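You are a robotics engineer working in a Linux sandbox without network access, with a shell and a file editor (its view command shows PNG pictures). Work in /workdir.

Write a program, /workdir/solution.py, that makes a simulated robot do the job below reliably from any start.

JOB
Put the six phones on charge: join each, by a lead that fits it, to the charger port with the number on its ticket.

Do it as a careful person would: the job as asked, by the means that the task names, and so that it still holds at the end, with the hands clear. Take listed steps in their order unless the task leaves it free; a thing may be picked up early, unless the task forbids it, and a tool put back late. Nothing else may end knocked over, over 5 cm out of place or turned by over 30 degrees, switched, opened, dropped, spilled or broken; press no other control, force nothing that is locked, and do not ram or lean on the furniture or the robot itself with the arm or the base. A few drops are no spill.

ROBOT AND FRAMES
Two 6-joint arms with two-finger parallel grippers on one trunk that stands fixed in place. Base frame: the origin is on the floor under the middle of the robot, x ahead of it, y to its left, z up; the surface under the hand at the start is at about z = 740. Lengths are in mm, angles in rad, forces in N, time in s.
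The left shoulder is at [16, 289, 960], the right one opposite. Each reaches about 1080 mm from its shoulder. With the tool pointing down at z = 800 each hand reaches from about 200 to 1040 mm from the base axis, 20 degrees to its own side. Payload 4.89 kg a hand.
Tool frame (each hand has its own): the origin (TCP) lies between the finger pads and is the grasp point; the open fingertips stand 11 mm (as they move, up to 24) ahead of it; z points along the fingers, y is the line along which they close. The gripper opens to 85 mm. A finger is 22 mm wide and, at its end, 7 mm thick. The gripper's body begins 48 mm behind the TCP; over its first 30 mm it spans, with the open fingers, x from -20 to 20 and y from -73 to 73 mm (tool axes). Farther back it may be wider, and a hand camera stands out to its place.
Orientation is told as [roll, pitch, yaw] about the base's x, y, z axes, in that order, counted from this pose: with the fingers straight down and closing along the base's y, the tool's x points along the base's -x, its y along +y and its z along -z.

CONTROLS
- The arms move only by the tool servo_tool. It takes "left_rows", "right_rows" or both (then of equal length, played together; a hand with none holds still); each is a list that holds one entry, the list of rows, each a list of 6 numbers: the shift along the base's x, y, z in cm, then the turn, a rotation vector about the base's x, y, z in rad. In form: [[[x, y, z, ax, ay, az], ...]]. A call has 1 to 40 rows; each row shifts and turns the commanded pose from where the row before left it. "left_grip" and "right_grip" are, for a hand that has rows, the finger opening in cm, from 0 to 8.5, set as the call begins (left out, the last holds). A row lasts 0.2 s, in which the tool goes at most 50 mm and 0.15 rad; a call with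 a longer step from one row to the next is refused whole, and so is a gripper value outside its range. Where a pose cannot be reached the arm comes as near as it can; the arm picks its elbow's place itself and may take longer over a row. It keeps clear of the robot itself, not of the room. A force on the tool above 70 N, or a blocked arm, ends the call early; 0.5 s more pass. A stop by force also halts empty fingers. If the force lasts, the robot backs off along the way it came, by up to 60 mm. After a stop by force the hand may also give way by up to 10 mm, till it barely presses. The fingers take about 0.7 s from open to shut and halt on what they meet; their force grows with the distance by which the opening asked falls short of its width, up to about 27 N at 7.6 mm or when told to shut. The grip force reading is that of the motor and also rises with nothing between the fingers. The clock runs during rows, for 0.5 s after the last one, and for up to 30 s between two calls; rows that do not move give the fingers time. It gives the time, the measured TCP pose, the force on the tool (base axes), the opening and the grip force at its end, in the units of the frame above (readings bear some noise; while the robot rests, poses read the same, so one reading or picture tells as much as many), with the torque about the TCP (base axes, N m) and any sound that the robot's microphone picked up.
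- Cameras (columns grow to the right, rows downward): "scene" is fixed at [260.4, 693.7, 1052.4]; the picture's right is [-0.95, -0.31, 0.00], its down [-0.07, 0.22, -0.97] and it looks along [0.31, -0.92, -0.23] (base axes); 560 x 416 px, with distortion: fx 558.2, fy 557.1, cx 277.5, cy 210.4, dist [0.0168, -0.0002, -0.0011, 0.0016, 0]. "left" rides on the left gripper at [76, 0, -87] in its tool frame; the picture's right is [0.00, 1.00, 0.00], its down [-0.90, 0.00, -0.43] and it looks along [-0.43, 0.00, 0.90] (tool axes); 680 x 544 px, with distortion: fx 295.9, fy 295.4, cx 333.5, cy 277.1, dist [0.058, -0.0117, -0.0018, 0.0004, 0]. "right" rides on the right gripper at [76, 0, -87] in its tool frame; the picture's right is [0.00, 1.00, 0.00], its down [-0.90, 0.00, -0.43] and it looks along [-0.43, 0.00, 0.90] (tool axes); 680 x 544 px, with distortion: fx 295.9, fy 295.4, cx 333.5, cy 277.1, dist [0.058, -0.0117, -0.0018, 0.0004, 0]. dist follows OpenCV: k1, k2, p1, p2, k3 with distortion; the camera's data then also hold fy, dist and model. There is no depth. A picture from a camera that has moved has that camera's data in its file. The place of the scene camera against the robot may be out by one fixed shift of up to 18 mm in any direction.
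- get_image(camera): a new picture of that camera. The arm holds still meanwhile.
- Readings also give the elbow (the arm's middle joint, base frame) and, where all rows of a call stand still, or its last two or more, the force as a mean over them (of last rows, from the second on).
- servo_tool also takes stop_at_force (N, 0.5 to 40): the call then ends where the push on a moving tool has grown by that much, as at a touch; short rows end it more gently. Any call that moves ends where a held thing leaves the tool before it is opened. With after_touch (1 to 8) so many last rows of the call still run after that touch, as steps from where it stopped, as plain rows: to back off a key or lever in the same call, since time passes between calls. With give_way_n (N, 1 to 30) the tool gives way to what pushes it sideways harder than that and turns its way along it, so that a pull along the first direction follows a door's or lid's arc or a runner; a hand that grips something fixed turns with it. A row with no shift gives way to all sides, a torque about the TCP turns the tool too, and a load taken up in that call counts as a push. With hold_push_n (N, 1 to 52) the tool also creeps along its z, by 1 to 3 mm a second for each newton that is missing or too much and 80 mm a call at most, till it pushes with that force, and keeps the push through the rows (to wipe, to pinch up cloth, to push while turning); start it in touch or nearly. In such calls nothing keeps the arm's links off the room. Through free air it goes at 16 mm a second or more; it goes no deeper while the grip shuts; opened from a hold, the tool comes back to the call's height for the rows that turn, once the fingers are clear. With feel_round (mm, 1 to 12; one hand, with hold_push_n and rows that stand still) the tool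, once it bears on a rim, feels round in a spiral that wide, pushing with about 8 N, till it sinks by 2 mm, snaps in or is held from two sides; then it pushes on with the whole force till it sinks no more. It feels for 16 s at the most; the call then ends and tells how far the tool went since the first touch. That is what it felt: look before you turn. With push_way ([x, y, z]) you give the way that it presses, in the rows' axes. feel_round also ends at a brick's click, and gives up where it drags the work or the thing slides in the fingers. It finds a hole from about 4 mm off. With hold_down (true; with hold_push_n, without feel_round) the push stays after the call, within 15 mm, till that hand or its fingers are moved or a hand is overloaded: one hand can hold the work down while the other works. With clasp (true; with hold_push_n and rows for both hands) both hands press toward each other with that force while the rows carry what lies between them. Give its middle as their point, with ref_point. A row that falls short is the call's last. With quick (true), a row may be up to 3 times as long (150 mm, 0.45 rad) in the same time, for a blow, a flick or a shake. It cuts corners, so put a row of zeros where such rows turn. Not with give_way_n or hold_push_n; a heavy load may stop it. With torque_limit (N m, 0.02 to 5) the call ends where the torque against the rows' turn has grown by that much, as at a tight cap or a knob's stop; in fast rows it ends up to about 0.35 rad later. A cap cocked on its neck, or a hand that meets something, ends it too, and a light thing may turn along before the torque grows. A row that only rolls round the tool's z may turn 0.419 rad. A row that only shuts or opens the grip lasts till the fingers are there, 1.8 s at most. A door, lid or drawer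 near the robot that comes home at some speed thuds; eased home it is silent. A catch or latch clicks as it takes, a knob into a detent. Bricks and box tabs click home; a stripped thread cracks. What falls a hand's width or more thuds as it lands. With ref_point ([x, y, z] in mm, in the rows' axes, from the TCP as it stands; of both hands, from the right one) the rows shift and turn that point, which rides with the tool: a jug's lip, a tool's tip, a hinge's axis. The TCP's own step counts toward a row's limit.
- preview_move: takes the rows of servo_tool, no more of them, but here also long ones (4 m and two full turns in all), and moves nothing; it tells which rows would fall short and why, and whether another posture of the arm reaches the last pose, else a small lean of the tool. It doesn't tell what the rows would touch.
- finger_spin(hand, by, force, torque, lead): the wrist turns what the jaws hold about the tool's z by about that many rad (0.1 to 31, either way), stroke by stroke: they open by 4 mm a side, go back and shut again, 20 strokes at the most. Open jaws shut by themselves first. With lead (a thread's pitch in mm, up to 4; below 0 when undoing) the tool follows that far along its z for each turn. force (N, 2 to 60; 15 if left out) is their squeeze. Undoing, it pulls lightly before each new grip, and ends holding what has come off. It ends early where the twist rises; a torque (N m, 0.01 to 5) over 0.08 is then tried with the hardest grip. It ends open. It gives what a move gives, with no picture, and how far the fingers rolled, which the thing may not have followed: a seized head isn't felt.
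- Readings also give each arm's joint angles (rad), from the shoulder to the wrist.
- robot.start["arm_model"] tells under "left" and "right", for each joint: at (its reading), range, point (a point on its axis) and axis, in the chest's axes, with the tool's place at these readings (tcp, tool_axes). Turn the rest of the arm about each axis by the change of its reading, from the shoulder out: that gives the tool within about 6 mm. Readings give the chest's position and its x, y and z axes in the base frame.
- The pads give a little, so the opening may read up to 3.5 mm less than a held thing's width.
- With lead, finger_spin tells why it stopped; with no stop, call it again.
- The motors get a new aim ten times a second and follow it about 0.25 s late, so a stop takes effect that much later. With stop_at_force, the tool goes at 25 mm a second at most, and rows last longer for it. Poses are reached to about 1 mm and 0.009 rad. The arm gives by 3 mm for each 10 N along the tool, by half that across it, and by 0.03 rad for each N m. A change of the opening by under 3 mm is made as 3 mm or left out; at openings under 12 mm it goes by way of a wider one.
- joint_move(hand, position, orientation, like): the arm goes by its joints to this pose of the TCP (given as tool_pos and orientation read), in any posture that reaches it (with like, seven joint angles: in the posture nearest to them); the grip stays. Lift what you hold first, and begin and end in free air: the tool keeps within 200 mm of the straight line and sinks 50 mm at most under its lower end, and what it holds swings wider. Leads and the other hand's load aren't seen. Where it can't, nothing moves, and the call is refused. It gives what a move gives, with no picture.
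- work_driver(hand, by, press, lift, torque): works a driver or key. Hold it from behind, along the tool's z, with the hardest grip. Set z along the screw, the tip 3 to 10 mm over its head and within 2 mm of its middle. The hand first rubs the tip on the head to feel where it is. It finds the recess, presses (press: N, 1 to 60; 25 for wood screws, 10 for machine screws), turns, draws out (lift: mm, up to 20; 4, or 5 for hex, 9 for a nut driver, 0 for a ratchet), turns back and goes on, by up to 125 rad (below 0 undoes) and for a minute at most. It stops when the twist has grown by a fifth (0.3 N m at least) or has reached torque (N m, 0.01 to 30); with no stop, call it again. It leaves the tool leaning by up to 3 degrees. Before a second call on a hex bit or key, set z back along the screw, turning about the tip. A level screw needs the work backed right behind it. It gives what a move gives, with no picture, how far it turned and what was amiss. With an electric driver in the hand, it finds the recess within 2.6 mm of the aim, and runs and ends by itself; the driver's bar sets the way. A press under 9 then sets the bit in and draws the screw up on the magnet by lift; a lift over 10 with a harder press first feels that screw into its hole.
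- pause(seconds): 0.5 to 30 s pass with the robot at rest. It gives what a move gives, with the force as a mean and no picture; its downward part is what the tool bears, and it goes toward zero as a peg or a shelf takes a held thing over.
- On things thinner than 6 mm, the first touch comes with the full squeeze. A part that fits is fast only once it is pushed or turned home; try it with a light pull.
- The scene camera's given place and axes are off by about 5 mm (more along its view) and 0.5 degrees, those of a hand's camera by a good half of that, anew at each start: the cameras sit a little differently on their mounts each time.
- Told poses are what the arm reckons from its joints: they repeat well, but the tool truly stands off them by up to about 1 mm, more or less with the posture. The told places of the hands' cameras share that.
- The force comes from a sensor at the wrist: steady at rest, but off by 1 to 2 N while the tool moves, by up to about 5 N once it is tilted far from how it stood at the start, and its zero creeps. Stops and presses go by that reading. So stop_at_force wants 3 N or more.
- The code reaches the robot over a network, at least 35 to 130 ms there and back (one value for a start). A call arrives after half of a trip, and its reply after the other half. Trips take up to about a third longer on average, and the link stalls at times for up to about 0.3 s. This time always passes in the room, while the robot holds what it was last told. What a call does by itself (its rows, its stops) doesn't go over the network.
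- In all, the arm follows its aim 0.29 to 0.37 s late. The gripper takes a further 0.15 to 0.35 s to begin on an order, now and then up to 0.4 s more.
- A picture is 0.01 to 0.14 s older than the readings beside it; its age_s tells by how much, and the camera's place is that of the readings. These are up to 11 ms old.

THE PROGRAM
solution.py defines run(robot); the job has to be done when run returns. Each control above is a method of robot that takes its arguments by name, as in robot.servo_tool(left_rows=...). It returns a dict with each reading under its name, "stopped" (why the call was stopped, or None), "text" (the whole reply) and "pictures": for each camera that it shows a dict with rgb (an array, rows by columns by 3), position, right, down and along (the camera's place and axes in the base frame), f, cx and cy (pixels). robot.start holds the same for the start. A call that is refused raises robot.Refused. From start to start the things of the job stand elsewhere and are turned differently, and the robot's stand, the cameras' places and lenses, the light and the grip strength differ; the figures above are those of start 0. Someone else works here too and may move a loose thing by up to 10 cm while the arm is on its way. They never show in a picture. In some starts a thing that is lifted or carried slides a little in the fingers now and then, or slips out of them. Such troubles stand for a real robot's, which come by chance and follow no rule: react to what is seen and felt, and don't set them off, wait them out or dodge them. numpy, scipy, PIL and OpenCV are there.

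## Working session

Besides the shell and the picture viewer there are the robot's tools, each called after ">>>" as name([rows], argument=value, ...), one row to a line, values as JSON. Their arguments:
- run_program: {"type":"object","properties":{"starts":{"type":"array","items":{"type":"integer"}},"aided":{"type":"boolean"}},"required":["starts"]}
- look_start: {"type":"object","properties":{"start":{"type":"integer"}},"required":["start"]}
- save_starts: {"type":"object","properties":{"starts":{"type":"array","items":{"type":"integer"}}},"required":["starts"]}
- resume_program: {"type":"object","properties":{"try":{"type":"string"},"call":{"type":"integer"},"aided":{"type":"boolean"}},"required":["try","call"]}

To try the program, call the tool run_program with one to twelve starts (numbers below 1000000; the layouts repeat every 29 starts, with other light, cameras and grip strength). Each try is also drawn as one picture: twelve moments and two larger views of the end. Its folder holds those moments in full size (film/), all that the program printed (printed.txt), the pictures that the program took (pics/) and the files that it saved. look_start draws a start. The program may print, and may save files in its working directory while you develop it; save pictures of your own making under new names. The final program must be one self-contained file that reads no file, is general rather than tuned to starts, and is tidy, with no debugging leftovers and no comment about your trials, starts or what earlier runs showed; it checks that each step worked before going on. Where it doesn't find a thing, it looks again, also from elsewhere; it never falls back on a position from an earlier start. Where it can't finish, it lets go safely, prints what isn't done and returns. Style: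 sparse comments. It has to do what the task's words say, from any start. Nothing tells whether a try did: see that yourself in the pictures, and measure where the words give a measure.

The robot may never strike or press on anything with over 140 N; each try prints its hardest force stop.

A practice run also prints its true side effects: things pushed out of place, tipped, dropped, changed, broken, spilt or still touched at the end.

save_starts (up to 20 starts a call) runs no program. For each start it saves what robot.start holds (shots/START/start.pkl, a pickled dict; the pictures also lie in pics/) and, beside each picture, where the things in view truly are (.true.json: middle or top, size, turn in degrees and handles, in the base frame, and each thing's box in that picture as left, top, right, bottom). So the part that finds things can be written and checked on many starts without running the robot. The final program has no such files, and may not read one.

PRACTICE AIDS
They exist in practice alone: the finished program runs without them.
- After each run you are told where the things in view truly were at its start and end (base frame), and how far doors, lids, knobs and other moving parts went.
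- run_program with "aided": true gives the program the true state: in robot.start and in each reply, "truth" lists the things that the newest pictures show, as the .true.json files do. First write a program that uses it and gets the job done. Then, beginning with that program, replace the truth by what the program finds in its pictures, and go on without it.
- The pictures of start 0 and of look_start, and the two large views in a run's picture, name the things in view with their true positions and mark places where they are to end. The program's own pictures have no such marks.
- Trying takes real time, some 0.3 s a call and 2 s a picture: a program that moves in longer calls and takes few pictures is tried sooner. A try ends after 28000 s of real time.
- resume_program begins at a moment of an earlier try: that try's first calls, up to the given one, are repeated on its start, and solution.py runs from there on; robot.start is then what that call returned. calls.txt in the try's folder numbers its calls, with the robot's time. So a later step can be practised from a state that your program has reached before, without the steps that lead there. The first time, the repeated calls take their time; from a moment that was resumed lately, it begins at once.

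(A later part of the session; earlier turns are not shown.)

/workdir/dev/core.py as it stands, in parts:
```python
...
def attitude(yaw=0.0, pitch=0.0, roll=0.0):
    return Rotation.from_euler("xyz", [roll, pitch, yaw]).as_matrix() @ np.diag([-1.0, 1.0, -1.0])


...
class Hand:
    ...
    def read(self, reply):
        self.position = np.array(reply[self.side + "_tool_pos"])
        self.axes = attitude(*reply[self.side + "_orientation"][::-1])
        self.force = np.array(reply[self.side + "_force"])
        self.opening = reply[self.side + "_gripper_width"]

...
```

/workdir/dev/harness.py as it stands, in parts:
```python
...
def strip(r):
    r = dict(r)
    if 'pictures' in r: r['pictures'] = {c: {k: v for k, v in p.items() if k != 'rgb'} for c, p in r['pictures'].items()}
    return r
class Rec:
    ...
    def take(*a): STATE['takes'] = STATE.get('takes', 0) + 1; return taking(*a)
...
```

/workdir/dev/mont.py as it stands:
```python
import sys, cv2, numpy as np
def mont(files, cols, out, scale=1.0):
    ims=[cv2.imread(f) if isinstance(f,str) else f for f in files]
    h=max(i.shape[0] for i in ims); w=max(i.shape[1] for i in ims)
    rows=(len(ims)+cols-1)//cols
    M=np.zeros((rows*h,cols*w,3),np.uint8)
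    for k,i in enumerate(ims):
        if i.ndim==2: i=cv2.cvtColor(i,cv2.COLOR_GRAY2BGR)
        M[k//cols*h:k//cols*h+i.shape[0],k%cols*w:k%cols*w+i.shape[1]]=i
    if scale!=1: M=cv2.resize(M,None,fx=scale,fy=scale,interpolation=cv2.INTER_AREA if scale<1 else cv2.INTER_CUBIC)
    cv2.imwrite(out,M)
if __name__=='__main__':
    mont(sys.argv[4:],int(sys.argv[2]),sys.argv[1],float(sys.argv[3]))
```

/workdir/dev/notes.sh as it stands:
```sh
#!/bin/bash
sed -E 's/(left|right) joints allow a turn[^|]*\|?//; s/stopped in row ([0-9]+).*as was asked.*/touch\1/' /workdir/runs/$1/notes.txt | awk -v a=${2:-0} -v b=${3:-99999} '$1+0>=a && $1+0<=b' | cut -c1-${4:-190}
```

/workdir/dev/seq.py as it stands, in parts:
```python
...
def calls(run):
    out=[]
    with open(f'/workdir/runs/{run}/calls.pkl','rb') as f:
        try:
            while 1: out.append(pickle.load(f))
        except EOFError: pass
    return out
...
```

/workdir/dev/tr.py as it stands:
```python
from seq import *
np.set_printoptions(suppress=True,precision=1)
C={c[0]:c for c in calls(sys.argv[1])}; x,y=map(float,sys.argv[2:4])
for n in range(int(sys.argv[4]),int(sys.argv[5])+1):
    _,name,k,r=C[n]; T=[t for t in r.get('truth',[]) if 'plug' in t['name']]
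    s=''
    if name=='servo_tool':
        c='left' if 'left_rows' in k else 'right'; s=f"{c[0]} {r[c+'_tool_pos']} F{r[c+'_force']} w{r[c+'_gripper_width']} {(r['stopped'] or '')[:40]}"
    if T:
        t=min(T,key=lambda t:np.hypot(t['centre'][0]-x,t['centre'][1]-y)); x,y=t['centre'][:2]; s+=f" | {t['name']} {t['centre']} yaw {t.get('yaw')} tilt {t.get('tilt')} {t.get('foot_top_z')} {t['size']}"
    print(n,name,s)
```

>>> run_program(starts=[0,2,3,4,6,9,12,7,11,14,15,16], aided=true)

```text
start 0: the program ran to its end; ended at 601 s after 395 calls; force stops 0; side effects: none; picture: runs/019_start0/film.png
truly, at the start (base frame, mm): white charging lead middle [518.0, 188.0, 742.0]; wide plug middle [620.0, 176.0, 744.0], turned -82.0 degrees; small flat plug middle [612.0, 228.0, 744.0], turned -82.0 degrees; black charging lead middle [567.0, 97.0, 742.0]; wide plug middle [666.0, 68.0, 744.0], turned -92.0 degrees; round pin plug middle [670.0, 120.0, 744.0], turned -92.0 degrees; white charging lead middle [506.0, -86.0, 742.0]; wide plug middle [605.0, -63.0, 744.0], turned -62.0 degrees; small flat plug middle [582.0, -14.0, 744.0], turned -61.0 degrees; white charging lead middle [481.0, -106.0, 744.0]; wide plug middle [590.0, -120.0, 745.0], turned -107.0 degrees; small flat plug middle [556.0, -162.0, 744.0], turned -106.0 degrees; black charging lead middle [530.0, -173.0, 744.0]; wide plug middle [628.0, -191.0, 744.0], turned -112.0 degrees; round pin plug middle [611.0, -240.0, 744.0], turned -112.0 degrees; white charging lead middle [541.0, -376.0, 742.0]
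truly, at the end (base frame, mm): white charging lead middle [594.0, 60.0, 766.0]; wide plug middle [665.0, -75.0, 772.0], turned -90.0 degrees; small flat plug middle [663.0, 195.0, 772.0], turned -90.0 degrees; black charging lead middle [586.0, -13.0, 763.0]; wide plug middle [665.0, -135.0, 772.0], turned -90.0 degrees; round pin plug middle [667.0, 109.0, 772.0], turned -90.0 degrees; white charging lead middle [567.0, -6.0, 756.0]; wide plug middle [665.0, -45.0, 772.0], turned -91.0 degrees; small flat plug middle [663.0, 28.0, 772.0], turned -90.0 degrees; white charging lead middle [572.0, -186.0, 755.0]; wide plug middle [665.0, -106.0, 772.0], turned -88.0 degrees; small flat plug middle [664.0, -267.0, 772.0], turned -90.0 degrees; black charging lead middle [573.0, -268.0, 755.0]; wide plug middle [665.0, -195.0, 772.0], turned -90.0 degrees; round pin plug middle [668.0, -349.0, 772.0], turned -90.0 degrees; white charging lead middle [595.0, -299.0, 765.0]
calls 395 real 1330 cpu 66

start 2: the program ran to its end; ended at 811 s after 510 calls; force stops 0; side effects: none; picture: runs/019_start2/film.png
truly, at the start (base frame, mm): white charging lead middle [542.0, 241.0, 742.0]; wide plug middle [610.0, 164.0, 744.0], turned -124.0 degrees; small flat plug middle [638.0, 208.0, 744.0], turned -124.0 degrees; black charging lead middle [668.0, 53.0, 742.0]; wide plug middle [771.0, 42.0, 744.0], turned -82.0 degrees; round pin plug middle [765.0, 94.0, 744.0], turned -82.0 degrees; white charging lead middle [603.0, -109.0, 742.0]; wide plug middle [706.0, -104.0, 744.0], turned -72.0 degrees; small flat plug middle [689.0, -54.0, 744.0], turned -72.0 degrees; white charging lead middle [572.0, -193.0, 742.0]; wide plug middle [671.0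, -164.0, 744.0], turned -89.0 degrees; small flat plug middle [670.0, -216.0, 744.0], turned -89.0 degrees; black charging lead middle [647.0, -245.0, 742.0]; wide plug middle [750.0, -221.0, 744.0], turned -119.0 degrees; round pin plug middle [727.0, -267.0, 744.0], turned -119.0 degrees; white charging lead middle [620.0, -465.0, 742.0]
truly, at the end (base frame, mm): white charging lead middle [694.0, 60.0, 766.0]; wide plug middle [765.0, -75.0, 772.0], turned -90.0 degrees; small flat plug middle [763.0, 194.0, 772.0], turned -90.0 degrees; black charging lead middle [685.0, -12.0, 763.0]; wide plug middle [765.0, -134.0, 772.0], turned -92.0 degrees; round pin plug middle [767.0, 110.0, 772.0], turned -90.0 degrees; white charging lead middle [667.0, -6.0, 756.0]; wide plug middle [765.0, -45.0, 772.0], turned -90.0 degrees; small flat plug middle [764.0, 28.0, 772.0], turned -90.0 degrees; white charging lead middle [673.0, -188.0, 755.0]; wide plug middle [765.0, -105.0, 772.0], turned -90.0 degrees; small flat plug middle [764.0, -268.0, 772.0], turned -90.0 degrees; black charging lead middle [678.0, -293.0, 756.0]; wide plug middle [765.0, -196.0, 772.0], turned -88.0 degrees; round pin plug middle [766.0, -349.0, 772.0], turned -90.0 degrees; white charging lead middle [692.0, -297.0, 764.0]
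calls 510 real 1805 cpu 91

start 3: the program ran to its end; ended at 860 s after 530 calls; force stops 0; side effects: none; picture: runs/019_start3/film.png
truly, at the start (base frame, mm): white charging lead middle [693.0, 150.0, 742.0]; wide plug middle [793.0, 125.0, 744.0], turned -90.0 degrees; small flat plug middle [791.0, 177.0, 744.0], turned -89.0 degrees; black charging lead middle [688.0, 3.0, 742.0]; wide plug middle [780.0, -42.0, 744.0], turned -101.0 degrees; round pin plug middle [793.0, 9.0, 744.0], turned -101.0 degrees; white charging lead middle [619.0, -107.0, 742.0]; wide plug middle [721.0, -97.0, 744.0], turned -70.0 degrees; small flat plug middle [702.0, -48.0, 744.0], turned -70.0 degrees; white charging lead middle [703.0, -168.0, 742.0]; wide plug middle [802.0, -143.0, 744.0], turned -91.0 degrees; small flat plug middle [800.0, -195.0, 744.0], turned -91.0 degrees; black charging lead middle [607.0, -316.0, 742.0]; wide plug middle [686.0, -250.0, 744.0], turned -65.0 degrees; round pin plug middle [710.0, -296.0, 744.0], turned -65.0 degrees; white charging lead middle [724.0, -359.0, 742.0]
truly, at the end (base frame, mm): white charging lead middle [744.0, 59.0, 764.0]; wide plug middle [815.0, -75.0, 772.0], turned -90.0 degrees; small flat plug middle [813.0, 194.0, 772.0], turned -89.0 degrees; black charging lead middle [735.0, -8.0, 763.0]; wide plug middle [815.0, -135.0, 772.0], turned -92.0 degrees; round pin plug middle [817.0, 109.0, 772.0], turned -88.0 degrees; white charging lead middle [717.0, -10.0, 755.0]; wide plug middle [815.0, -45.0, 772.0], turned -90.0 degrees; small flat plug middle [813.0, 28.0, 772.0], turned -90.0 degrees; white charging lead middle [723.0, -186.0, 756.0]; wide plug middle [815.0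, -105.0, 772.0], turned -90.0 degrees; small flat plug middle [814.0, -268.0, 772.0], turned -90.0 degrees; black charging lead middle [721.0, -275.0, 755.0]; wide plug middle [815.0, -196.0, 772.0], turned -87.0 degrees; round pin plug middle [818.0, -350.0, 772.0], turned -90.0 degrees; white charging lead middle [745.0, -300.0, 765.0]
calls 530 real 1945 cpu 105

start 4: the program ran to its end; ended at 699 s after 433 calls; force stops 0; side effects: none; picture: runs/019_start4/film.png
truly, at the start (base frame, mm): white charging lead middle [565.0, 253.0, 742.0]; wide plug middle [660.0, 214.0, 744.0], turned -98.0 degrees; small flat plug middle [666.0, 265.0, 744.0], turned -98.0 degrees; black charging lead middle [540.0, 79.0, 742.0]; wide plug middle [643.0, 74.0, 744.0], turned -78.0 degrees; round pin plug middle [634.0, 126.0, 744.0], turned -78.0 degrees; white charging lead middle [613.0, 26.0, 744.0]; wide plug middle [701.0, -2.0, 744.0], turned -110.0 degrees; small flat plug middle [718.0, 47.0, 744.0], turned -110.0 degrees; white charging lead middle [631.0, -44.0, 742.0]; wide plug middle [732.0, -56.0, 744.0], turned -111.0 degrees; small flat plug middle [712.0, -104.0, 744.0], turned -111.0 degrees; black charging lead middle [553.0, -161.0, 742.0]; wide plug middle [654.0, -143.0, 744.0], turned -94.0 degrees; round pin plug middle [652.0, -195.0, 744.0], turned -94.0 degrees; white charging lead middle [646.0, -415.0, 742.0]
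truly, at the end (base frame, mm): white charging lead middle [695.0, 110.0, 766.0]; wide plug middle [765.0, -25.0, 772.0], turned -90.0 degrees; small flat plug middle [764.0, 244.0, 772.0], turned -89.0 degrees; black charging lead middle [686.0, 39.0, 762.0]; wide plug middle [765.0, -85.0, 771.0], turned -90.0 degrees; round pin plug middle [767.0, 159.0, 772.0], turned -89.0 degrees; white charging lead middle [673.0, 16.0, 757.0]; wide plug middle [765.0, 5.0, 772.0], turned -90.0 degrees; small flat plug middle [764.0, 78.0, 772.0], turned -90.0 degrees; white charging lead middle [672.0, -136.0, 755.0]; wide plug middle [765.0, -55.0, 772.0], turned -90.0 degrees; small flat plug middle [764.0, -217.0, 772.0], turned -90.0 degrees; black charging lead middle [672.0, -221.0, 755.0]; wide plug middle [765.0, -145.0, 772.0], turned -89.0 degrees; round pin plug middle [768.0, -299.0, 772.0], turned -90.0 degrees; white charging lead middle [695.0, -249.0, 765.0]
calls 433 real 1550 cpu 85

start 6: the program ran to its end; ended at 687 s after 422 calls; force stops 0; side effects: none; picture: runs/019_start6/film.png
truly, at the start (base frame, mm): white charging lead middle [725.0, 306.0, 742.0]; wide plug middle [809.0, 246.0, 744.0], turned -111.0 degrees; small flat plug middle [827.0, 295.0, 744.0], turned -111.0 degrees; black charging lead middle [717.0, 61.0, 743.0]; wide plug middle [820.0, 66.0, 744.0], turned -74.0 degrees; round pin plug middle [807.0, 116.0, 744.0], turned -73.0 degrees; white charging lead middle [698.0, -4.0, 743.0]; wide plug middle [799.0, -23.0, 744.0], turned -87.0 degrees; small flat plug middle [794.0, 29.0, 745.0], turned -86.0 degrees; white charging lead middle [693.0, -110.0, 742.0]; wide plug middle [785.0,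 -64.0, 744.0], turned -78.0 degrees; small flat plug middle [794.0, -115.0, 744.0], turned -78.0 degrees; black charging lead middle [658.0, -298.0, 742.0]; wide plug middle [740.0, -237.0, 744.0], turned -68.0 degrees; round pin plug middle [762.0, -284.0, 744.0], turned -68.0 degrees; white charging lead middle [621.0, -395.0, 742.0]
truly, at the end (base frame, mm): white charging lead middle [745.0, 109.0, 763.0]; wide plug middle [815.0, -25.0, 772.0], turned -90.0 degrees; small flat plug middle [813.0, 244.0, 772.0], turned -89.0 degrees; black charging lead middle [738.0, 37.0, 756.0]; wide plug middle [815.0, -85.0, 772.0], turned -91.0 degrees; round pin plug middle [818.0, 160.0, 772.0], turned -90.0 degrees; white charging lead middle [755.0, -1.0, 763.0]; wide plug middle [815.0, 5.0, 772.0], turned -90.0 degrees; small flat plug middle [813.0, 78.0, 772.0], turned -90.0 degrees; white charging lead middle [722.0, -136.0, 755.0]; wide plug middle [815.0, -55.0, 772.0], turned -89.0 degrees; small flat plug middle [814.0, -217.0, 772.0], turned -90.0 degrees; black charging lead middle [721.0, -223.0, 755.0]; wide plug middle [815.0, -144.0, 772.0], turned -90.0 degrees; round pin plug middle [817.0, -299.0, 772.0], turned -90.0 degrees; white charging lead middle [746.0, -250.0, 766.0]
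calls 422 real 1540 cpu 74

start 9: the program ran to its end; ended at 607 s after 396 calls; force stops 0; side effects: none; picture: runs/019_start9/film.png
truly, at the start (base frame, mm): white charging lead middle [431.0, 287.0, 742.0]; wide plug middle [501.0, 212.0, 744.0], turned -122.0 degrees; small flat plug middle [528.0, 256.0, 744.0], turned -122.0 degrees; black charging lead middle [547.0, 165.0, 742.0]; wide plug middle [633.0, 133.0, 744.0], turned -113.0 degrees; round pin plug middle [656.0, 180.0, 744.0], turned -113.0 degrees; white charging lead middle [486.0, -47.0, 742.0]; wide plug middle [589.0, -45.0, 744.0], turned -74.0 degrees; small flat plug middle [574.0, 5.0, 744.0], turned -74.0 degrees; white charging lead middle [475.0, -158.0, 743.0]; wide plug middle [574.0, -114.0, 744.0], turned -79.0 degrees; small flat plug middle [566.0, -151.0, 745.0], turned -69.0 degrees; black charging lead middle [472.0, -187.0, 743.0]; wide plug middle [573.0, -220.0, 744.0], turned -120.0 degrees; round pin plug middle [539.0, -260.0, 744.0], turned -121.0 degrees; white charging lead middle [485.0, -393.0, 742.0]
truly, at the end (base frame, mm): white charging lead middle [594.0, 111.0, 766.0]; wide plug middle [665.0, -25.0, 772.0], turned -90.0 degrees; small flat plug middle [662.0, 245.0, 772.0], turned -90.0 degrees; black charging lead middle [587.0, 34.0, 763.0]; wide plug middle [665.0, -85.0, 772.0], turned -90.0 degrees; round pin plug middle [668.0, 160.0, 772.0], turned -90.0 degrees; white charging lead middle [567.0, 43.0, 755.0]; wide plug middle [665.0, 5.0, 772.0], turned -90.0 degrees; small flat plug middle [664.0, 78.0, 772.0], turned -90.0 degrees; white charging lead middle [574.0, -147.0, 756.0]; wide plug middle [665.0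, -55.0, 772.0], turned -88.0 degrees; small flat plug middle [663.0, -218.0, 772.0], turned -91.0 degrees; black charging lead middle [571.0, -221.0, 756.0]; wide plug middle [665.0, -145.0, 772.0], turned -90.0 degrees; round pin plug middle [667.0, -299.0, 772.0], turned -91.0 degrees; white charging lead middle [596.0, -249.0, 768.0]
calls 396 real 1447 cpu 70

start 12: the program ran to its end; ended at 789 s after 488 calls; force stops 0; side effects: none; picture: runs/019_start12/film.png
truly, at the start (base frame, mm): white charging lead middle [630.0, 186.0, 742.0]; wide plug middle [729.0, 156.0, 744.0], turned -92.0 degrees; small flat plug middle [730.0, 208.0, 744.0], turned -92.0 degrees; black charging lead middle [653.0, 48.0, 742.0]; wide plug middle [756.0, 50.0, 744.0], turned -74.0 degrees; round pin plug middle [744.0, 101.0, 744.0], turned -74.0 degrees; white charging lead middle [618.0, -89.0, 742.0]; wide plug middle [710.0, -57.0, 744.0], turned -55.0 degrees; small flat plug middle [702.0, -32.0, 744.0], turned -67.0 degrees; white charging lead middle [706.0, -154.0, 742.0]; wide plug middle [804.0, -180.0, 744.0], turned -120.0 degrees; small flat plug middle [778.0, -225.0, 744.0], turned -120.0 degrees; black charging lead middle [718.0, -352.0, 742.0]; wide plug middle [789.0, -278.0, 744.0], turned -58.0 degrees; round pin plug middle [818.0, -321.0, 744.0], turned -58.0 degrees; white charging lead middle [635.0, -483.0, 742.0]
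truly, at the end (base frame, mm): white charging lead middle [745.0, 59.0, 766.0]; wide plug middle [815.0, -75.0, 772.0], turned -90.0 degrees; small flat plug middle [814.0, 194.0, 772.0], turned -90.0 degrees; black charging lead middle [736.0, -13.0, 762.0]; wide plug middle [815.0, -135.0, 772.0], turned -91.0 degrees; round pin plug middle [817.0, 109.0, 772.0], turned -89.0 degrees; white charging lead middle [717.0, -14.0, 755.0]; wide plug middle [815.0, -45.0, 772.0], turned -91.0 degrees; small flat plug middle [813.0, 27.0, 771.0], turned -90.0 degrees; white charging lead middle [722.0, -187.0, 755.0]; wide plug middle [815.0, -106.0, 772.0], turned -87.0 degrees; small flat plug middle [813.0, -268.0, 772.0], turned -90.0 degrees; black charging lead middle [721.0, -273.0, 756.0]; wide plug middle [815.0, -195.0, 772.0], turned -89.0 degrees; round pin plug middle [818.0, -350.0, 772.0], turned -90.0 degrees; white charging lead middle [745.0, -300.0, 765.0]
calls 488 real 1702 cpu 95

start 7: the program ran to its end; ended at 726 s after 452 calls; force stops 0; side effects: none; picture: runs/019_start7/film.png
truly, at the start (base frame, mm): white charging lead middle [496.0, 308.0, 742.0]; wide plug middle [581.0, 250.0, 744.0], turned -110.0 degrees; small flat plug middle [597.0, 300.0, 744.0], turned -110.0 degrees; black charging lead middle [571.0, 113.0, 742.0]; wide plug middle [667.0, 149.0, 744.0], turned -55.0 degrees; round pin plug middle [639.0, 193.0, 744.0], turned -55.0 degrees; white charging lead middle [496.0, -23.0, 742.0]; wide plug middle [593.0, -57.0, 744.0], turned -95.0 degrees; small flat plug middle [596.0, -5.0, 744.0], turned -95.0 degrees; white charging lead middle [515.0, -143.0, 742.0]; wide plug middle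 [611.0, -108.0, 744.0], turned -85.0 degrees; small flat plug middle [614.0, -160.0, 744.0], turned -85.0 degrees; black charging lead middle [567.0, -261.0, 742.0]; wide plug middle [667.0, -240.0, 744.0], turned -93.0 degrees; round pin plug middle [667.0, -292.0, 744.0], turned -93.0 degrees; white charging lead middle [551.0, -350.0, 742.0]
truly, at the end (base frame, mm): white charging lead middle [595.0, 109.0, 766.0]; wide plug middle [665.0, -25.0, 772.0], turned -90.0 degrees; small flat plug middle [664.0, 244.0, 772.0], turned -90.0 degrees; black charging lead middle [585.0, 37.0, 763.0]; wide plug middle [665.0, -85.0, 772.0], turned -90.0 degrees; round pin plug middle [666.0, 160.0, 772.0], turned -90.0 degrees; white charging lead middle [567.0, 44.0, 756.0]; wide plug middle [665.0, 5.0, 772.0], turned -90.0 degrees; small flat plug middle [664.0, 79.0, 772.0], turned -90.0 degrees; white charging lead middle [572.0, -136.0, 755.0]; wide plug middle [665.0, -55.0, 772.0], turned -89.0 degrees; small flat plug middle [664.0, -218.0, 772.0], turned -90.0 degrees; black charging lead middle [571.0, -223.0, 756.0]; wide plug middle [665.0, -145.0, 772.0], turned -90.0 degrees; round pin plug middle [667.0, -300.0, 772.0], turned -90.0 degrees; white charging lead middle [596.0, -250.0, 765.0]
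calls 452 real 1630 cpu 83

start 11: the program ran to its end; ended at 788 s after 497 calls; force stops 0; side effects: none; picture: runs/019_start11/film.png
truly, at the start (base frame, mm): white charging lead middle [612.0, 200.0, 742.0]; wide plug middle [692.0, 136.0, 744.0], turned -114.0 degrees; small flat plug middle [712.0, 184.0, 744.0], turned -114.0 degrees; black charging lead middle [594.0, 61.0, 742.0]; wide plug middle [690.0, 24.0, 744.0], turned -97.0 degrees; round pin plug middle [699.0, 75.0, 744.0], turned -97.0 degrees; white charging lead middle [517.0, -41.0, 742.0]; wide plug middle [610.0, -84.0, 744.0], turned -100.0 degrees; small flat plug middle [618.0, -33.0, 744.0], turned -100.0 degrees; white charging lead middle [574.0, -132.0, 744.0]; wide plug middle [677.0, -101.0, 744.0], turned -87.0 degrees; small flat plug middle [668.0, -157.0, 744.0], turned -86.0 degrees; black charging lead middle [598.0, -204.0, 744.0]; wide plug middle [696.0, -188.0, 745.0], turned -95.0 degrees; round pin plug middle [699.0, -240.0, 744.0], turned -97.0 degrees; white charging lead middle [539.0, -396.0, 742.0]
truly, at the end (base frame, mm): white charging lead middle [644.0, 59.0, 766.0]; wide plug middle [715.0, -75.0, 772.0], turned -90.0 degrees; small flat plug middle [713.0, 195.0, 772.0], turned -90.0 degrees; black charging lead middle [635.0, -12.0, 763.0]; wide plug middle [715.0, -134.0, 772.0], turned -92.0 degrees; round pin plug middle [716.0, 110.0, 772.0], turned -89.0 degrees; white charging lead middle [617.0, -5.0, 756.0]; wide plug middle [715.0, -45.0, 772.0], turned -90.0 degrees; small flat plug middle [713.0, 28.0, 772.0], turned -90.0 degrees; white charging lead middle [622.0, -192.0, 757.0]; wide plug middle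 [715.0, -106.0, 772.0], turned -88.0 degrees; small flat plug middle [713.0, -268.0, 772.0], turned -90.0 degrees; black charging lead middle [633.0, -283.0, 756.0]; wide plug middle [714.0, -197.0, 772.0], turned -84.0 degrees; round pin plug middle [717.0, -349.0, 772.0], turned -90.0 degrees; white charging lead middle [646.0, -301.0, 764.0]
calls 497 real 1820 cpu 89

start 14: the program ran to its end; ended at 678 s after 452 calls; force stops 0; side effects: none; picture: runs/019_start14/film.png
truly, at the start (base frame, mm): white charging lead middle [564.0, 199.0, 742.0]; wide plug middle [665.0, 177.0, 744.0], turned -88.0 degrees; small flat plug middle [661.0, 229.0, 744.0], turned -88.0 degrees; black charging lead middle [452.0, 120.0, 742.0]; wide plug middle [552.0, 97.0, 744.0], turned -89.0 degrees; round pin plug middle [553.0, 149.0, 744.0], turned -89.0 degrees; white charging lead middle [500.0, -20.0, 742.0]; wide plug middle [603.0, -11.0, 744.0], turned -71.0 degrees; small flat plug middle [585.0, 37.0, 744.0], turned -71.0 degrees; white charging lead middle [470.0, -154.0, 742.0]; wide plug middle [560.0, -106.0, 744.0], turned -77.0 degrees; small flat plug middle [571.0, -157.0, 744.0], turned -77.0 degrees; black charging lead middle [563.0, -192.0, 742.0]; wide plug middle [654.0, -136.0, 744.0], turned -98.0 degrees; round pin plug middle [649.0, -188.0, 744.0], turned -98.0 degrees; white charging lead middle [552.0, -350.0, 742.0]
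truly, at the end (base frame, mm): white charging lead middle [595.0, 110.0, 766.0]; wide plug middle [665.0, -25.0, 772.0], turned -90.0 degrees; small flat plug middle [664.0, 245.0, 772.0], turned -90.0 degrees; black charging lead middle [586.0, 39.0, 763.0]; wide plug middle [665.0, -84.0, 772.0], turned -92.0 degrees; round pin plug middle [668.0, 160.0, 772.0], turned -90.0 degrees; white charging lead middle [567.0, 43.0, 756.0]; wide plug middle [665.0, 5.0, 772.0], turned -90.0 degrees; small flat plug middle [664.0, 77.0, 772.0], turned -90.0 degrees; white charging lead middle [573.0, -135.0, 755.0]; wide plug middle [665.0, -55.0, 772.0], turned -89.0 degrees; small flat plug middle [664.0, -218.0, 772.0], turned -90.0 degrees; black charging lead middle [577.0, -242.0, 756.0]; wide plug middle [665.0, -146.0, 772.0], turned -88.0 degrees; round pin plug middle [667.0, -299.0, 772.0], turned -90.0 degrees; white charging lead middle [596.0, -250.0, 764.0]
calls 452 real 1555 cpu 86

start 15: the program ran to its end; ended at 636 s after 396 calls; force stops 0; side effects: none; picture: runs/019_start15/film.png
truly, at the start (base frame, mm): white charging lead middle [551.0, 220.0, 742.0]; wide plug middle [654.0, 232.0, 744.0], turned -69.0 degrees; small flat plug middle [634.0, 280.0, 744.0], turned -69.0 degrees; black charging lead middle [506.0, 70.0, 742.0]; wide plug middle [605.0, 99.0, 744.0], turned -59.0 degrees; round pin plug middle [580.0, 145.0, 744.0], turned -59.0 degrees; white charging lead middle [525.0, -24.0, 742.0]; wide plug middle [628.0, -20.0, 744.0], turned -74.0 degrees; small flat plug middle [612.0, 29.0, 744.0], turned -74.0 degrees; white charging lead middle [514.0, -169.0, 742.0]; wide plug middle [599.0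, -112.0, 744.0], turned -71.0 degrees; small flat plug middle [615.0, -161.0, 744.0], turned -71.0 degrees; black charging lead middle [495.0, -264.0, 742.0]; wide plug middle [596.0, -252.0, 744.0], turned -99.0 degrees; round pin plug middle [591.0, -304.0, 744.0], turned -99.0 degrees; white charging lead middle [508.0, -403.0, 742.0]
truly, at the end (base frame, mm): white charging lead middle [594.0, 110.0, 766.0]; wide plug middle [665.0, -25.0, 772.0], turned -90.0 degrees; small flat plug middle [662.0, 245.0, 772.0], turned -90.0 degrees; black charging lead middle [586.0, 37.0, 763.0]; wide plug middle [665.0, -85.0, 772.0], turned -90.0 degrees; round pin plug middle [667.0, 159.0, 772.0], turned -90.0 degrees; white charging lead middle [567.0, 42.0, 756.0]; wide plug middle [665.0, 5.0, 772.0], turned -91.0 degrees; small flat plug middle [664.0, 78.0, 772.0], turned -90.0 degrees; white charging lead middle [572.0, -136.0, 755.0]; wide plug middle [665.0, -55.0, 772.0], turned -87.0 degrees; small flat plug middle [664.0, -218.0, 772.0], turned -90.0 degrees; black charging lead middle [572.0, -223.0, 756.0]; wide plug middle [665.0, -145.0, 772.0], turned -90.0 degrees; round pin plug middle [668.0, -300.0, 772.0], turned -90.0 degrees; white charging lead middle [595.0, -249.0, 765.0]
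calls 396 real 1380 cpu 68

start 16: the program ran to its end; ended at 645 s after 441 calls; force stops 0; side effects: none; picture: runs/019_start16/film.png
truly, at the start (base frame, mm): white charging lead middle [447.0, 190.0, 742.0]; wide plug middle [545.0, 221.0, 744.0], turned -58.0 degrees; small flat plug middle [517.0, 264.0, 744.0], turned -58.0 degrees; black charging lead middle [568.0, 169.0, 742.0]; wide plug middle [663.0, 146.0, 744.0], turned -98.0 degrees; round pin plug middle [672.0, 198.0, 745.0], turned -98.0 degrees; white charging lead middle [514.0, 65.0, 742.0]; wide plug middle [591.0, -3.0, 744.0], turned -117.0 degrees; small flat plug middle [614.0, 44.0, 744.0], turned -117.0 degrees; white charging lead middle [541.0, -42.0, 742.0]; wide plug middle [643.0, -55.0, 744.0], turned -112.0 degrees; small flat plug middle [622.0, -103.0, 744.0], turned -112.0 degrees; black charging lead middle [473.0, -263.0, 742.0]; wide plug middle [571.0, -236.0, 744.0], turned -89.0 degrees; round pin plug middle [574.0, -288.0, 744.0], turned -89.0 degrees; white charging lead middle [474.0, -367.0, 742.0]
truly, at the end (base frame, mm): white charging lead middle [594.0, 110.0, 767.0]; wide plug middle [665.0, -25.0, 772.0], turned -90.0 degrees; small flat plug middle [663.0, 245.0, 772.0], turned -90.0 degrees; black charging lead middle [586.0, 36.0, 763.0]; wide plug middle [665.0, -85.0, 772.0], turned -91.0 degrees; round pin plug middle [668.0, 160.0, 772.0], turned -90.0 degrees; white charging lead middle [566.0, 43.0, 756.0]; wide plug middle [665.0, 6.0, 772.0], turned -91.0 degrees; small flat plug middle [663.0, 79.0, 772.0], turned -90.0 degrees; white charging lead middle [572.0, -137.0, 756.0]; wide plug middle [665.0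, -55.0, 772.0], turned -89.0 degrees; small flat plug middle [664.0, -218.0, 772.0], turned -90.0 degrees; black charging lead middle [572.0, -224.0, 755.0]; wide plug middle [665.0, -145.0, 772.0], turned -89.0 degrees; round pin plug middle [668.0, -300.0, 772.0], turned -90.0 degrees; white charging lead middle [595.0, -250.0, 766.0]
calls 441 real 1457 cpu 80
```

```bash
cd /workdir/dev; cat > sumry.py <<'EOF'
"""one line a run: the moves made and what was amiss"""
import sys,re,glob
for d in sorted(glob.glob(f'/workdir/runs/{sys.argv[1]}_start*'),key=lambda d:int(d.split('start')[1])):
    out=[]; pushes=0; order=None
    for l in open(d+'/notes.txt'):
        w=l.split()
        if len(w)<2: continue
        if 'heard: pop' in l: out.append(f'POP@{w[0]}')
        if w[1] in('plug_in','clear_away') and w[2]=='<-':
            m=re.search(r'lead(\d).* m(\d+)\) (\d)',l); out.append(('s' if w[1][0]=='c' else '')+m[1]+'aw'[int(m[3])]+(f'(m{m[2]})' if int(m[2])<10 else '')); pushes=0
        if w[1]=='take' and 'w5' in l: out[-1]+='c'
        if w[1]=='take' and 'width' in l: t0=int(w[0])
        if w[1]=='shift' and w[2]=='->' and out[-1][0]!='s': out[-1]+='~'
        if w[1]=='insert' and w[2]=='->':
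            n=int(w[0])-t0
            if n>8 or w[3]!='home': out[-1]+=f'[{n}{"" if w[3]=="home" else w[3]}@{w[0]}]'
        if 'UNABLE' in l and w[1] not in('plug_in','clear_away') and not(w[1]=='shift' and 'hold' not in l): out.append(f'!{w[1]}:{w[3]}@{w[0]}')
        if w[1]=='press': out.append('P')
        if 'Traceback' in l: out.append('CRASH')
    print(d.split('_')[-1][5:],' '.join(out),'|',open(d+'/printed.txt').read().strip().replace('\n',' ')[:-20][:100])
EOF
python sumry.py 019; python ins.py $(cd ../runs; ls -d 019_*) | cut -c1-220
```

```text
0 1a 1w s5w 6w 6a 3w 3a 4a 4w s2w 2a 2w 5a 5w | calls 
2 s4wc 1a 1w s3a !take:something@129 s3a !take:something@147 s3ac 6w 6a 3a 3w 4a 4w 5a[25None@370] s5w 5a 5w 2a 2w | calls 
3 s4a s4w s4w s4wc s4a s5wc 1a 1w s3a 6a 6w 3w 3a 2a 2w 4a 4wc~ 4w 5a 5w | calls 5
4 s4w !take:something@54 s4w !take:something@72 s4wc 1w 1a 6w 6a 3w 3a 4a 4w 2a 2w s5wc 5a[10@405] 5w | calls 
6 s4wc s2ac 1a 1w 6a 6w 3w 3a 4w 4a 5a[13@318] 5w s2wc 2a 2w | calls 
7 s4wc 1a 1w s6w !take:something@128 s6w !take:something@145 s6wc 3w 3a 6a 6w 4a 4w s2w 2a 2w 5a 5w | calls 
9 1a 1w s3a 6a 6w 3a 3w s4w 4a 4w 5a 5w 2a 2w | calls 
11 s4w s2ac 1a 1w 6w 6a 3w 3a s2wc 4a 4wc~ 4wc~ 4wc~ 4w[15@390] 2a 2w 5a 5w | calls 
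12 s6ac s4w s5a 1ac~ 1w 1a s6w 3a 3w 6a 6w 4a 4w 2a 2w s5w 5a 5w | calls 
14 s4w 1a 1w s3a !take:something@129 s3a !take:something@147 s3ac 6w 6a 3w 3a s2wc 4a 4w 5a 5w 2a 2w | calls 
15 s4w 1a 1w 3w 3a 6a 6w 4a 4w s2wc 2a 2w 5a 5w | calls 
16 s4ac 1w 1a 6a 6w 3w 3a s4wc 4a 4w s2w 2a 2w s5w 5a 5w | calls Traceback (most recent call last):
  File "/workdir/dev/ins.py", line 11, in <module>
    if w[1]=='plug_in' and w[2]=='<-': sock=l[l.index('['):]
                                              ~~~~~~~^^^^^
ValueError: substring not found
```

```bash
cd /workdir/dev; f(){ ./notes.sh $1 $2 $3 170 | grep -v '      link' | grep -v 'UNABLE some.*xx' | grep -v spare | sed 's/plug_in <-  lead//'; }; f 019_start2 118 130; python tr.py 019_start2 670 -216 125 130 | cut -c1-200; f 019_start4 44 55; python tr.py 019_start4 643 74 50 55| cut -c1-200; f 019_start7 117 129;  python tr.py 019_start7 667 -240 124 129| cut -c1-200; f 019_start2 335 372
```

```text
119 survey 10 plugs cpu 31 order 6:m40 3:m40 4:m40 5:m40 2:m40
119 clear_away <-  lead3(<w.flat 671.8,-217.1 2d s0.97><w.wide 670.8,-165.3 1d s0.98> m40) 0
125 close <w.flat 672.0,-217.0 1d s0.75> TRUE small [670.0, -216.0, 744.0] 1d t0
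129    . r [ 614.4 -220.   767.8] F [0.4 0.1 2.2] w 12.8  touch7
129 take UNABLE something is in the way of the fingers
129 shift UNABLE something is in the way of the fingers
129 clear_away UNABLE something is in the way of the fingers
125 get_image  | small flat plug [670.0, -216.0, 744.0] yaw -89.0 tilt 90 [740.0, 748.0] [12.0, 8.0, 42.0]
126 servo_tool l [480.2, 380.3, 1120.3] F[0.0, -0.6, 0.5] w85.1  | small flat plug [670.0, -216.0, 744.0] yaw -89.0 tilt 90 [740.0, 748.0] [12.0, 8.0, 42.0]
127 servo_tool r [613.6, -220.6, 822.8] F[0.5, 0.5, 1.2] w12.8  | small flat plug [670.0, -216.0, 744.0] yaw -89.0 tilt 90 [740.0, 748.0] [12.0, 8.0, 42.0]
128 servo_tool r [614.1, -220.2, 771.7] F[1.4, 0.0, 0.4] w12.8  | small flat plug [670.0, -216.0, 744.0] yaw -89.0 tilt 90 [740.0, 748.0] [12.0, 8.0, 42.0]
129 servo_tool r [614.4, -220.0, 767.8] F[0.4, 0.1, 2.2] w12.8 stopped in row 7 (right hand): the force | small flat plug [670.0, -216.0, 744.0] yaw -89.0 tilt 90 [740.0, 748.0] [12.0, 8.0, 42.0]
130 servo_tool r [614.4, -220.0, 767.9] F[0.4, 0.0, 1.0] w19.6  | small flat plug [670.0, -216.0, 744.0] yaw -89.0 tilt 90 [740.0, 748.0] [12.0, 8.0, 42.0]
44 survey 12 plugs cpu 14 order 1:m33 6:m40 3:m33 4:m40 2:m40 5:m40
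44 clear_away <-  lead4(<b.round 632.4,125.2 12d s0.78><b.wide 643.6,74.4 12d s0.76> m40) 1
50 close <b.wide 643.3,74.0 12d s0.63> TRUE wide  [643.0, 74.0, 744.0] 12d t0
54    . l [586.8  60.7 766.8] F [ 0.2 -0.3  0.9] w 13.2  touch8
54 take UNABLE something is in the way of the fingers
54 shift UNABLE something is in the way of the fingers
54 clear_away UNABLE something is in the way of the fingers
50 get_image  | wide plug [643.0, 74.0, 744.0] yaw -78.0 tilt 90 [740.0, 749.0] [16.0, 9.0, 44.0]
51 servo_tool l [586.3, 60.5, 863.3] F[0.6, -0.2, 0.0] w85.3  | wide plug [643.0, 74.0, 744.0] yaw -78.0 tilt 90 [740.0, 749.0] [16.0, 9.0, 44.0]
52 servo_tool l [586.2, 61.0, 823.9] F[0.5, -0.2, 0.2] w13.2  | wide plug [643.0, 74.0, 744.0] yaw -78.0 tilt 90 [740.0, 749.0] [16.0, 9.0, 44.0]
53 servo_tool l [586.5, 60.8, 770.8] F[-0.1, -0.1, 0.6] w13.2  | wide plug [643.0, 74.0, 744.0] yaw -78.0 tilt 90 [740.0, 749.0] [16.0, 9.0, 44.0]
54 servo_tool l [586.8, 60.7, 766.8] F[0.2, -0.3, 0.9] w13.2 stopped in row 8 (left hand): the force  | wide plug [643.0, 74.0, 744.0] yaw -78.0 tilt 90 [740.0, 749.0] [16.0, 9.0, 44.0]
55 servo_tool l [586.8, 60.6, 766.8] F[-0.4, -0.4, 0.4] w20.4  | wide plug [643.0, 74.0, 744.0] yaw -78.0 tilt 90 [740.0, 749.0] [16.0, 9.0, 44.0]
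119 survey 10 plugs cpu 31 order 3:m40 6:m40 4:m40 2:m40 5:m40
119 clear_away <-  lead6(<b.round 665.5,-291.6 -2d s0.81><b.wide 668.9,-239.8 -2d s0.81> m40) 1
125 close <b.wide 666.4,-240.1 -3d s0.58> TRUE wide  [667.0, -240.0, 744.0] -3d t0
128    . r [ 642.5 -239.5  772.4] F [-0.6  0.2 -0.2] w 13.3  touch11
128 take UNABLE something is in the way of the fingers
128 shift UNABLE something is in the way of the fingers
128 clear_away UNABLE something is in the way of the fingers
124 servo_tool l [479.8, 379.9, 1119.9] F[0.8, 0.1, 0.4] w84.7  | wide plug [667.0, -240.0, 744.0] yaw -93.0 tilt 90 [740.0, 749.0] [16.0, 9.0, 44.0]
125 get_image  | wide plug [667.0, -240.0, 744.0] yaw -93.0 tilt 90 [740.0, 749.0] [16.0, 9.0, 44.0]
126 servo_tool l [480.0, 379.5, 1119.9] F[0.9, 0.0, 0.2] w84.7  | wide plug [667.0, -240.0, 744.0] yaw -93.0 tilt 90 [740.0, 749.0] [16.0, 9.0, 44.0]
127 servo_tool r [642.6, -237.7, 823.6] F[-0.1, 0.4, 0.1] w13.3  | wide plug [667.0, -240.0, 744.0] yaw -93.0 tilt 90 [740.0, 749.0] [16.0, 9.0, 44.0]
128 servo_tool r [642.5, -239.5, 772.4] F[-0.6, 0.2, -0.2] w13.3 stopped in row 11 (right hand): the forc | wide plug [667.0, -240.0, 744.0] yaw -93.0 tilt 90 [740.0, 749.0] [16.0, 9.0, 44.0]
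129 servo_tool r [642.5, -239.5, 772.5] F[-0.1, -0.1, -0.3] w20.4  | wide plug [667.0, -240.0, 744.0] yaw -93.0 tilt 90 [740.0, 749.0] [16.0, 9.0, 44.0]
340 close <w.flat 718.3,-433.7 32d s0.93> TRUE round [766.0, -349.0, 772.0] 0d t0
343    . r [ 710.9 -436.4  768. ] F [ 2.1 -1.1  0.2] w 20.3  touch9
345 take right grip([ 718.3 -433.7] 32d w12 p-0.35) -> table 740.3 width 12.8
351    . r [ 754.4 -435.2  797.3] F [ 0.8 -1.3  0.1] w 12.8  touch14
354    . r [ 754.  -435.2  797.4] F [-0.3 -1.  -0.8] w 12.8  touch14
357    . r [ 754.1 -434.8  795.9] F [ 1.7 -1.2  3.8] w 12.4  touch15
360    . r [ 751.7 -433.3  796.8] F [ 0.8 -0.9  0.8] w 12.4  touch12
363    . r [ 752.  -437.   795.9] F [-1.1 -0.8  1.1] w 12.4  touch13
366    . r [ 751.5 -435.7  800.3] F [ 0.5 -0.5  0.1] w 12.4  touch12
369    . r [ 751.6 -434.9  792.8] F [ 0.2 -0.6  0.5] w 12.4  touch12
370 insert -> None
```

```bash
cd /workdir/dev; cat > ins2.py <<'EOF'
from seq import *
np.set_printoptions(suppress=True,precision=1,linewidth=200)
for run in sys.argv[1:]:
    C={c[0]:c for c in calls(run)}; L=open(f'/workdir/runs/{run}/notes.txt').read().split('\n')
    for l in L:
        w=l.split()
        if len(w)<2: continue
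        if w[1]=='close': close=l
        if w[1]=='take' and 'width' in l: take=(int(w[0]),w[2],float(w[-1]))
        if w[1]=='insert' and 'w.flat' in close:
            n=int(w[0]); pushes=[m for m in range(take[0],n+1) if C[m][2].get('stop_at_force',0)>15]; h=take[1]
            r=C[pushes[0]-2][3]; g=C[take[0]][3]; A=attitude(*g[h+'_orientation'][::-1])
            if r[h+'_tool_pos'][1]<-370 or len(pushes)>1:
                print(run[4:],pushes[0]-1,len(pushes),'w',take[2],'grasp roll %.1f head %.0f'%(np.degrees(A[2,1]),np.degrees(np.arctan2(-A[0,1],A[1,1]))),'at',r[h+'_tool_pos'],np.degrees(r[h+'_orientation']),'F',r[h+'_force'],'T',r[h+'_wrist_torque'],[round(C[m][3][h+'_tool_pos'][0]-r[h+'_tool_pos'][0],1) for m in pushes])
EOF
python ins2.py $(cd ../runs; ls -d 019_* 017_*)
```

```text
start0 189 2 w 12.7 grasp roll 0.3 head -13 at [645.9, -434.9, 795.0] [ -0.1 -19.5  -0.2] F [-0.2, -1.3, -1.0] T [0.18, -0.04, 0.06] [6.4, 13.0]
start0 292 2 w 12.4 grasp roll 0.1 head -35 at [645.7, -266.9, 794.6] [  0.1 -18.8  -0.1] F [-0.4, -1.0, -1.3] T [0.15, -0.07, 0.06] [7.0, 13.3]
start1 281 1 w 12.4 grasp roll -0.1 head 3 at [745.0, -384.5, 794.8] [  0.3 -20.   -0.1] F [-0.9, -0.4, 0.8] T [0.08, -0.09, 0.04] [12.1]
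start10 231 1 w 12.4 grasp roll -0.2 head 16 at [643.4, -384.8, 795.1] [ -0.1 -19.9   0.2] F [0.3, -0.6, -0.6] T [0.08, 0.0, 0.04] [14.1]
start12 182 2 w 12.9 grasp roll -8.6 head 24 at [795.0, -435.0, 797.3] [ -0.3 -20.3   0. ] F [2.0, 1.4, 1.9] T [-0.21, 0.39, -0.09] [9.2, 13.4]
start13 208 1 w 12.9 grasp roll 0.3 head 2 at [744.1, -435.6, 794.5] [  0.3 -20.    0.2] F [0.3, -0.6, -1.9] T [0.06, -0.01, 0.03] [13.6]
start2 151 4 w 12.8 grasp roll -5.6 head 32 at [744.8, -434.7, 796.8] [ -0.2 -20.2   0.2] F [1.4, -0.5, 0.8] T [0.04, 0.24, 0.07] [9.5, 9.6, 9.5, 10.8]
start3 84 1 w 12.5 grasp roll -0.2 head -34 at [794.1, -435.0, 795.0] [  0.1 -20.1   0. ] F [0.2, -0.5, 0.3] T [0.12, 0.03, 0.01] [12.9]
start4 208 1 w 12.7 grasp roll -8.5 head 4 at [744.4, -385.1, 797.8] [  0.2 -20.2   0.2] F [-1.9, -0.8, 1.0] T [0.09, -0.22, 0.05] [11.1]
start4 604 1 w 12.5 grasp roll 0.2 head -3 at [738.8, -384.8, 791.8] [  0.1 -26.9   0.1] F [-0.9, 0.5, 0.2] T [0.16, -0.14, 0.08] [15.3]
start5 109 1 w 12.5 grasp roll -0.3 head -17 at [644.4, -386.3, 794.6] [ -0.2 -20.2   0.1] F [-0.1, 0.4, 0.0] T [-0.05, 0.0, 0.0] [12.7]
start6 232 3 w 12.8 grasp roll -5.6 head 8 at [794.4, -385.0, 796.1] [  0.1 -19.9  -0.1] F [0.0, 0.0, -0.8] T [-0.02, -0.04, -0.03] [8.8, 9.1, 10.5]
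start8 283 1 w 12.9 grasp roll -3.3 head 9 at [745.4, -384.0, 795.3] [ -0.1 -19.4   0.5] F [0.2, -0.2, -0.3] T [0.04, 0.05, 0.02] [12.9]
start9 295 1 w 12.9 grasp roll -2.8 head 10 at [645.1, -385.1, 796.3] [  0.2 -20.2  -0.1] F [0.3, -0.1, 0.6] T [-0.01, 0.08, -0.02] [13.6]
start9 518 7 w 12.2 grasp roll -0.3 head 45 at [637.2, 255.2, 794.5] [ -0.1 -19.5   0. ] F [0.6, -0.6, 2.1] T [0.14, 0.08, 0.05] [23.0, 23.2, 20.4, 21.8, 21.3, 20.3, 16.5]
start9 674 5 w 12.2 grasp roll -0.4 head 35 at [612.9, 246.0, 796.3] [ -0.3 -20.1   0.3] F [0.1, -0.5, 0.6] T [0.06, 0.04, 0.02] [44.6, 44.9, 45.1, 45.1, 47.3]
start0 365 1 w 12.4 grasp roll 0.1 head -13 at [646.0, -434.7, 796.0] [  0.2 -20.   -0.1] F [-0.7, -1.2, -1.6] T [0.15, -0.13, 0.05] [11.7]
start11 466 1 w 12.5 grasp roll -0.3 head -14 at [695.0, -435.4, 795.2] [  0.1 -19.8  -0.1] F [-0.2, 0.4, 0.3] T [-0.11, 0.0, -0.04] [12.2]
start12 458 1 w 12.9 grasp roll -3.1 head 19 at [795.9, -434.1, 796.0] [  0.1 -20.1  -0.3] F [1.7, 1.4, 1.8] T [-0.19, 0.34, -0.11] [12.5]
start14 370 1 w 12.4 grasp roll 0.0 head -4 at [645.7, -386.0, 795.9] [  0.2 -20.2  -0.1] F [-0.8, -0.7, 1.6] T [0.05, -0.01, 0.04] [12.5]
start15 365 1 w 12.9 grasp roll -2.9 head 15 at [645.9, -385.0, 795.5] [ -0.3 -20.2   0. ] F [0.5, -0.4, 0.3] T [0.01, 0.1, 0.07] [12.5]
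start16 410 1 w 12.4 grasp roll -0.1 head -13 at [645.2, -384.6, 796.5] [ -0.2 -19.8   0.2] F [-0.7, 0.4, 0.5] T [-0.09, -0.02, -0.02] [13.4]
start2 350 7 w 12.8 grasp roll -5.9 head 32 at [745.8, -435.1, 797.2] [  0.1 -19.8  -0.2] F [1.9, -0.4, 0.9] T [0.06, 0.33, 0.05] [8.6, 8.2, 8.3, 5.9, 6.2, 5.7, 5.8]
start2 428 1 w 12.8 grasp roll -3.0 head 18 at [747.6, -434.3, 795.8] [  0.1 -20.1  -0.1] F [1.8, 0.4, 0.1] T [-0.05, 0.29, 0.0] [8.8]
start3 499 1 w 12.5 grasp roll 0.2 head -19 at [795.2, -435.4, 795.6] [ -0.1 -20.2   0.3] F [0.2, -1.2, 0.2] T [0.18, 0.0, 0.02] [12.4]
start4 400 2 w 12.7 grasp roll -8.7 head 5 at [744.9, -384.3, 798.1] [ -0.1 -20.1   0. ] F [-0.5, -1.1, 0.2] T [0.14, -0.08, 0.06] [8.9, 12.8]
start6 310 3 w 12.8 grasp roll -5.8 head 8 at [793.6, -384.5, 796.1] [  0.4 -20.    0.2] F [0.1, 0.0, -0.3] T [-0.02, 0.0, -0.02] [9.2, 10.1, 13.5]
start7 421 1 w 12.2 grasp roll 0.2 head -13 at [644.1, -384.6, 795.4] [ -0.2 -20.1  -0.1] F [-0.7, 0.9, 0.6] T [-0.16, -0.03, -0.01] [12.9]
start9 313 1 w 12.9 grasp roll -3.0 head 10 at [646.1, -384.7, 796.0] [ -0.1 -20.1  -0.1] F [0.6, 0.0, 0.4] T [-0.03, 0.12, -0.03] [12.2]
```

```bash
cd /workdir/dev; f(){ ./notes.sh $1 $2 $3 170 | grep -v '      link' | grep -v '   \. ' | grep -v spare | grep -v insert | sed 's/plug_in <-  lead//' | sed 's/ cpu [0-9]*//'; }; f 019_start11 44 64; f 019_start11 250 392; python seq.py 019_start11 -100 400 44 $(ls ../runs/019_start11/state_* | sed 's/.*state_//; s/.pkl//' | sort -n | awk '$1>250 && $1<380' | tail -5)
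```

```text
44 survey 13 plugs order 1:m40 6:m40 3:m40 4:m31 2:m40 5:m40
44 clear_away <-  lead4(<b.round 696.7,75.7 -6d s0.59><b.wide 690.2,23.8 -7d s0.65> m31) 1
50 close <b.wide 691.0,23.8 -7d s0.57> TRUE wide  [690.0, 24.0, 744.0] -7d t0
56 take left grip([691.   23.8] -7d w16 p0) -> table 740.0 width 16.0
61 shift -> <b.wide 587.0,63.8 0d s1.00>
61 measure -> ()
61 measure -> ()
252 close <w.wide 692.0,135.6 -24d s0.87> TRUE wide  [692.0, 136.0, 744.0] -24d t0
258 take left grip([662.6 149.5] -24d w5 p0) -> table 740.6 width 4.8
263 shift -> <w.wide 679.0,147.1 -3d s1.00>
263 measure -> ()
263 measure -> ()
269 survey 6 plugs order 4:m40 2:m40 5:m40
269 4(<b.round 667.8,77.4 -15d s0.85><b.wide 594.7,56.9 -8d s0.92> m40) 0
275 close <b.round 667.6,77.1 -16d s0.63> TRUE round [671.0, 77.0, 744.0] -15d t0
280 take left grip([667.6  77.1] -16d w9 p-0.35) -> table 740.47 width 8.8
289 measure -> ()
289 measure -> ()
295 survey 6 plugs order 4:m40 2:m40 5:m40
295 4(<b.round 733.6,115.4 0d s1.00 IN><b.wide 613.3,37.6 -47d s0.61> m40) 1
301 close <b.wide 611.3,38.1 -50d up2.1 t10 s0.40> TRUE wide  [613.0, 38.0, 744.0] -48d t0
307 take left grip([596.   56.2] -50d w5 p0) -> table 740.7 width 6.5
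312 shift -> <b.wide 595.6,71.4 -2d s1.00>
312 measure -> ()
312 measure -> ()
318 survey 6 plugs order 4:m40 2:m40 5:m40
318 4(<b.round 736.6,112.8 0d s1.00 IN><b.wide 610.2,50.0 -43d s0.76> m40) 1
324 close <b.wide 608.7,50.2 -44d s0.63> TRUE wide  [610.0, 50.0, 744.0] -44d t0
330 take left grip([585.5  73.2] -46d w5 p0) -> table 740.5 width 3.5
335 shift -> <b.wide 577.9,69.7 -6d s1.00>
335 measure -> ()
335 measure -> ()
341 survey 6 plugs order 4:m40 2:m40 5:m40
341 4(<b.round 733.4,119.3 0d s1.00 IN><b.wide 620.5,13.6 -39d s0.71> m40) 1
347 close <b.wide 619.2,13.2 -38d s0.59> TRUE wide  [620.0, 13.0, 746.0] -38d t7
353 take left grip([570.   56.3] -52d w5 p0) -> table 740.7 width 2.8
358 shift -> <b.wide 599.2,73.1 -17d s1.00>
358 measure -> ()
358 measure -> ()
364 survey 6 plugs order 4:m40 2:m40 5:m40
364 4(<b.round 731.3,112.4 0d s1.00 IN><b.wide 584.5,14.6 -53d s0.72> m40) 1
370 close <b.wide 583.6,14.4 -54d s0.62> TRUE wide  [585.0, 15.0, 746.0] -54d t5
375 take left grip([583.6  14.4] -54d w16 p-0.35) -> table 740.17 width 16.0
392 measure -> ()
392 measure -> ()
```

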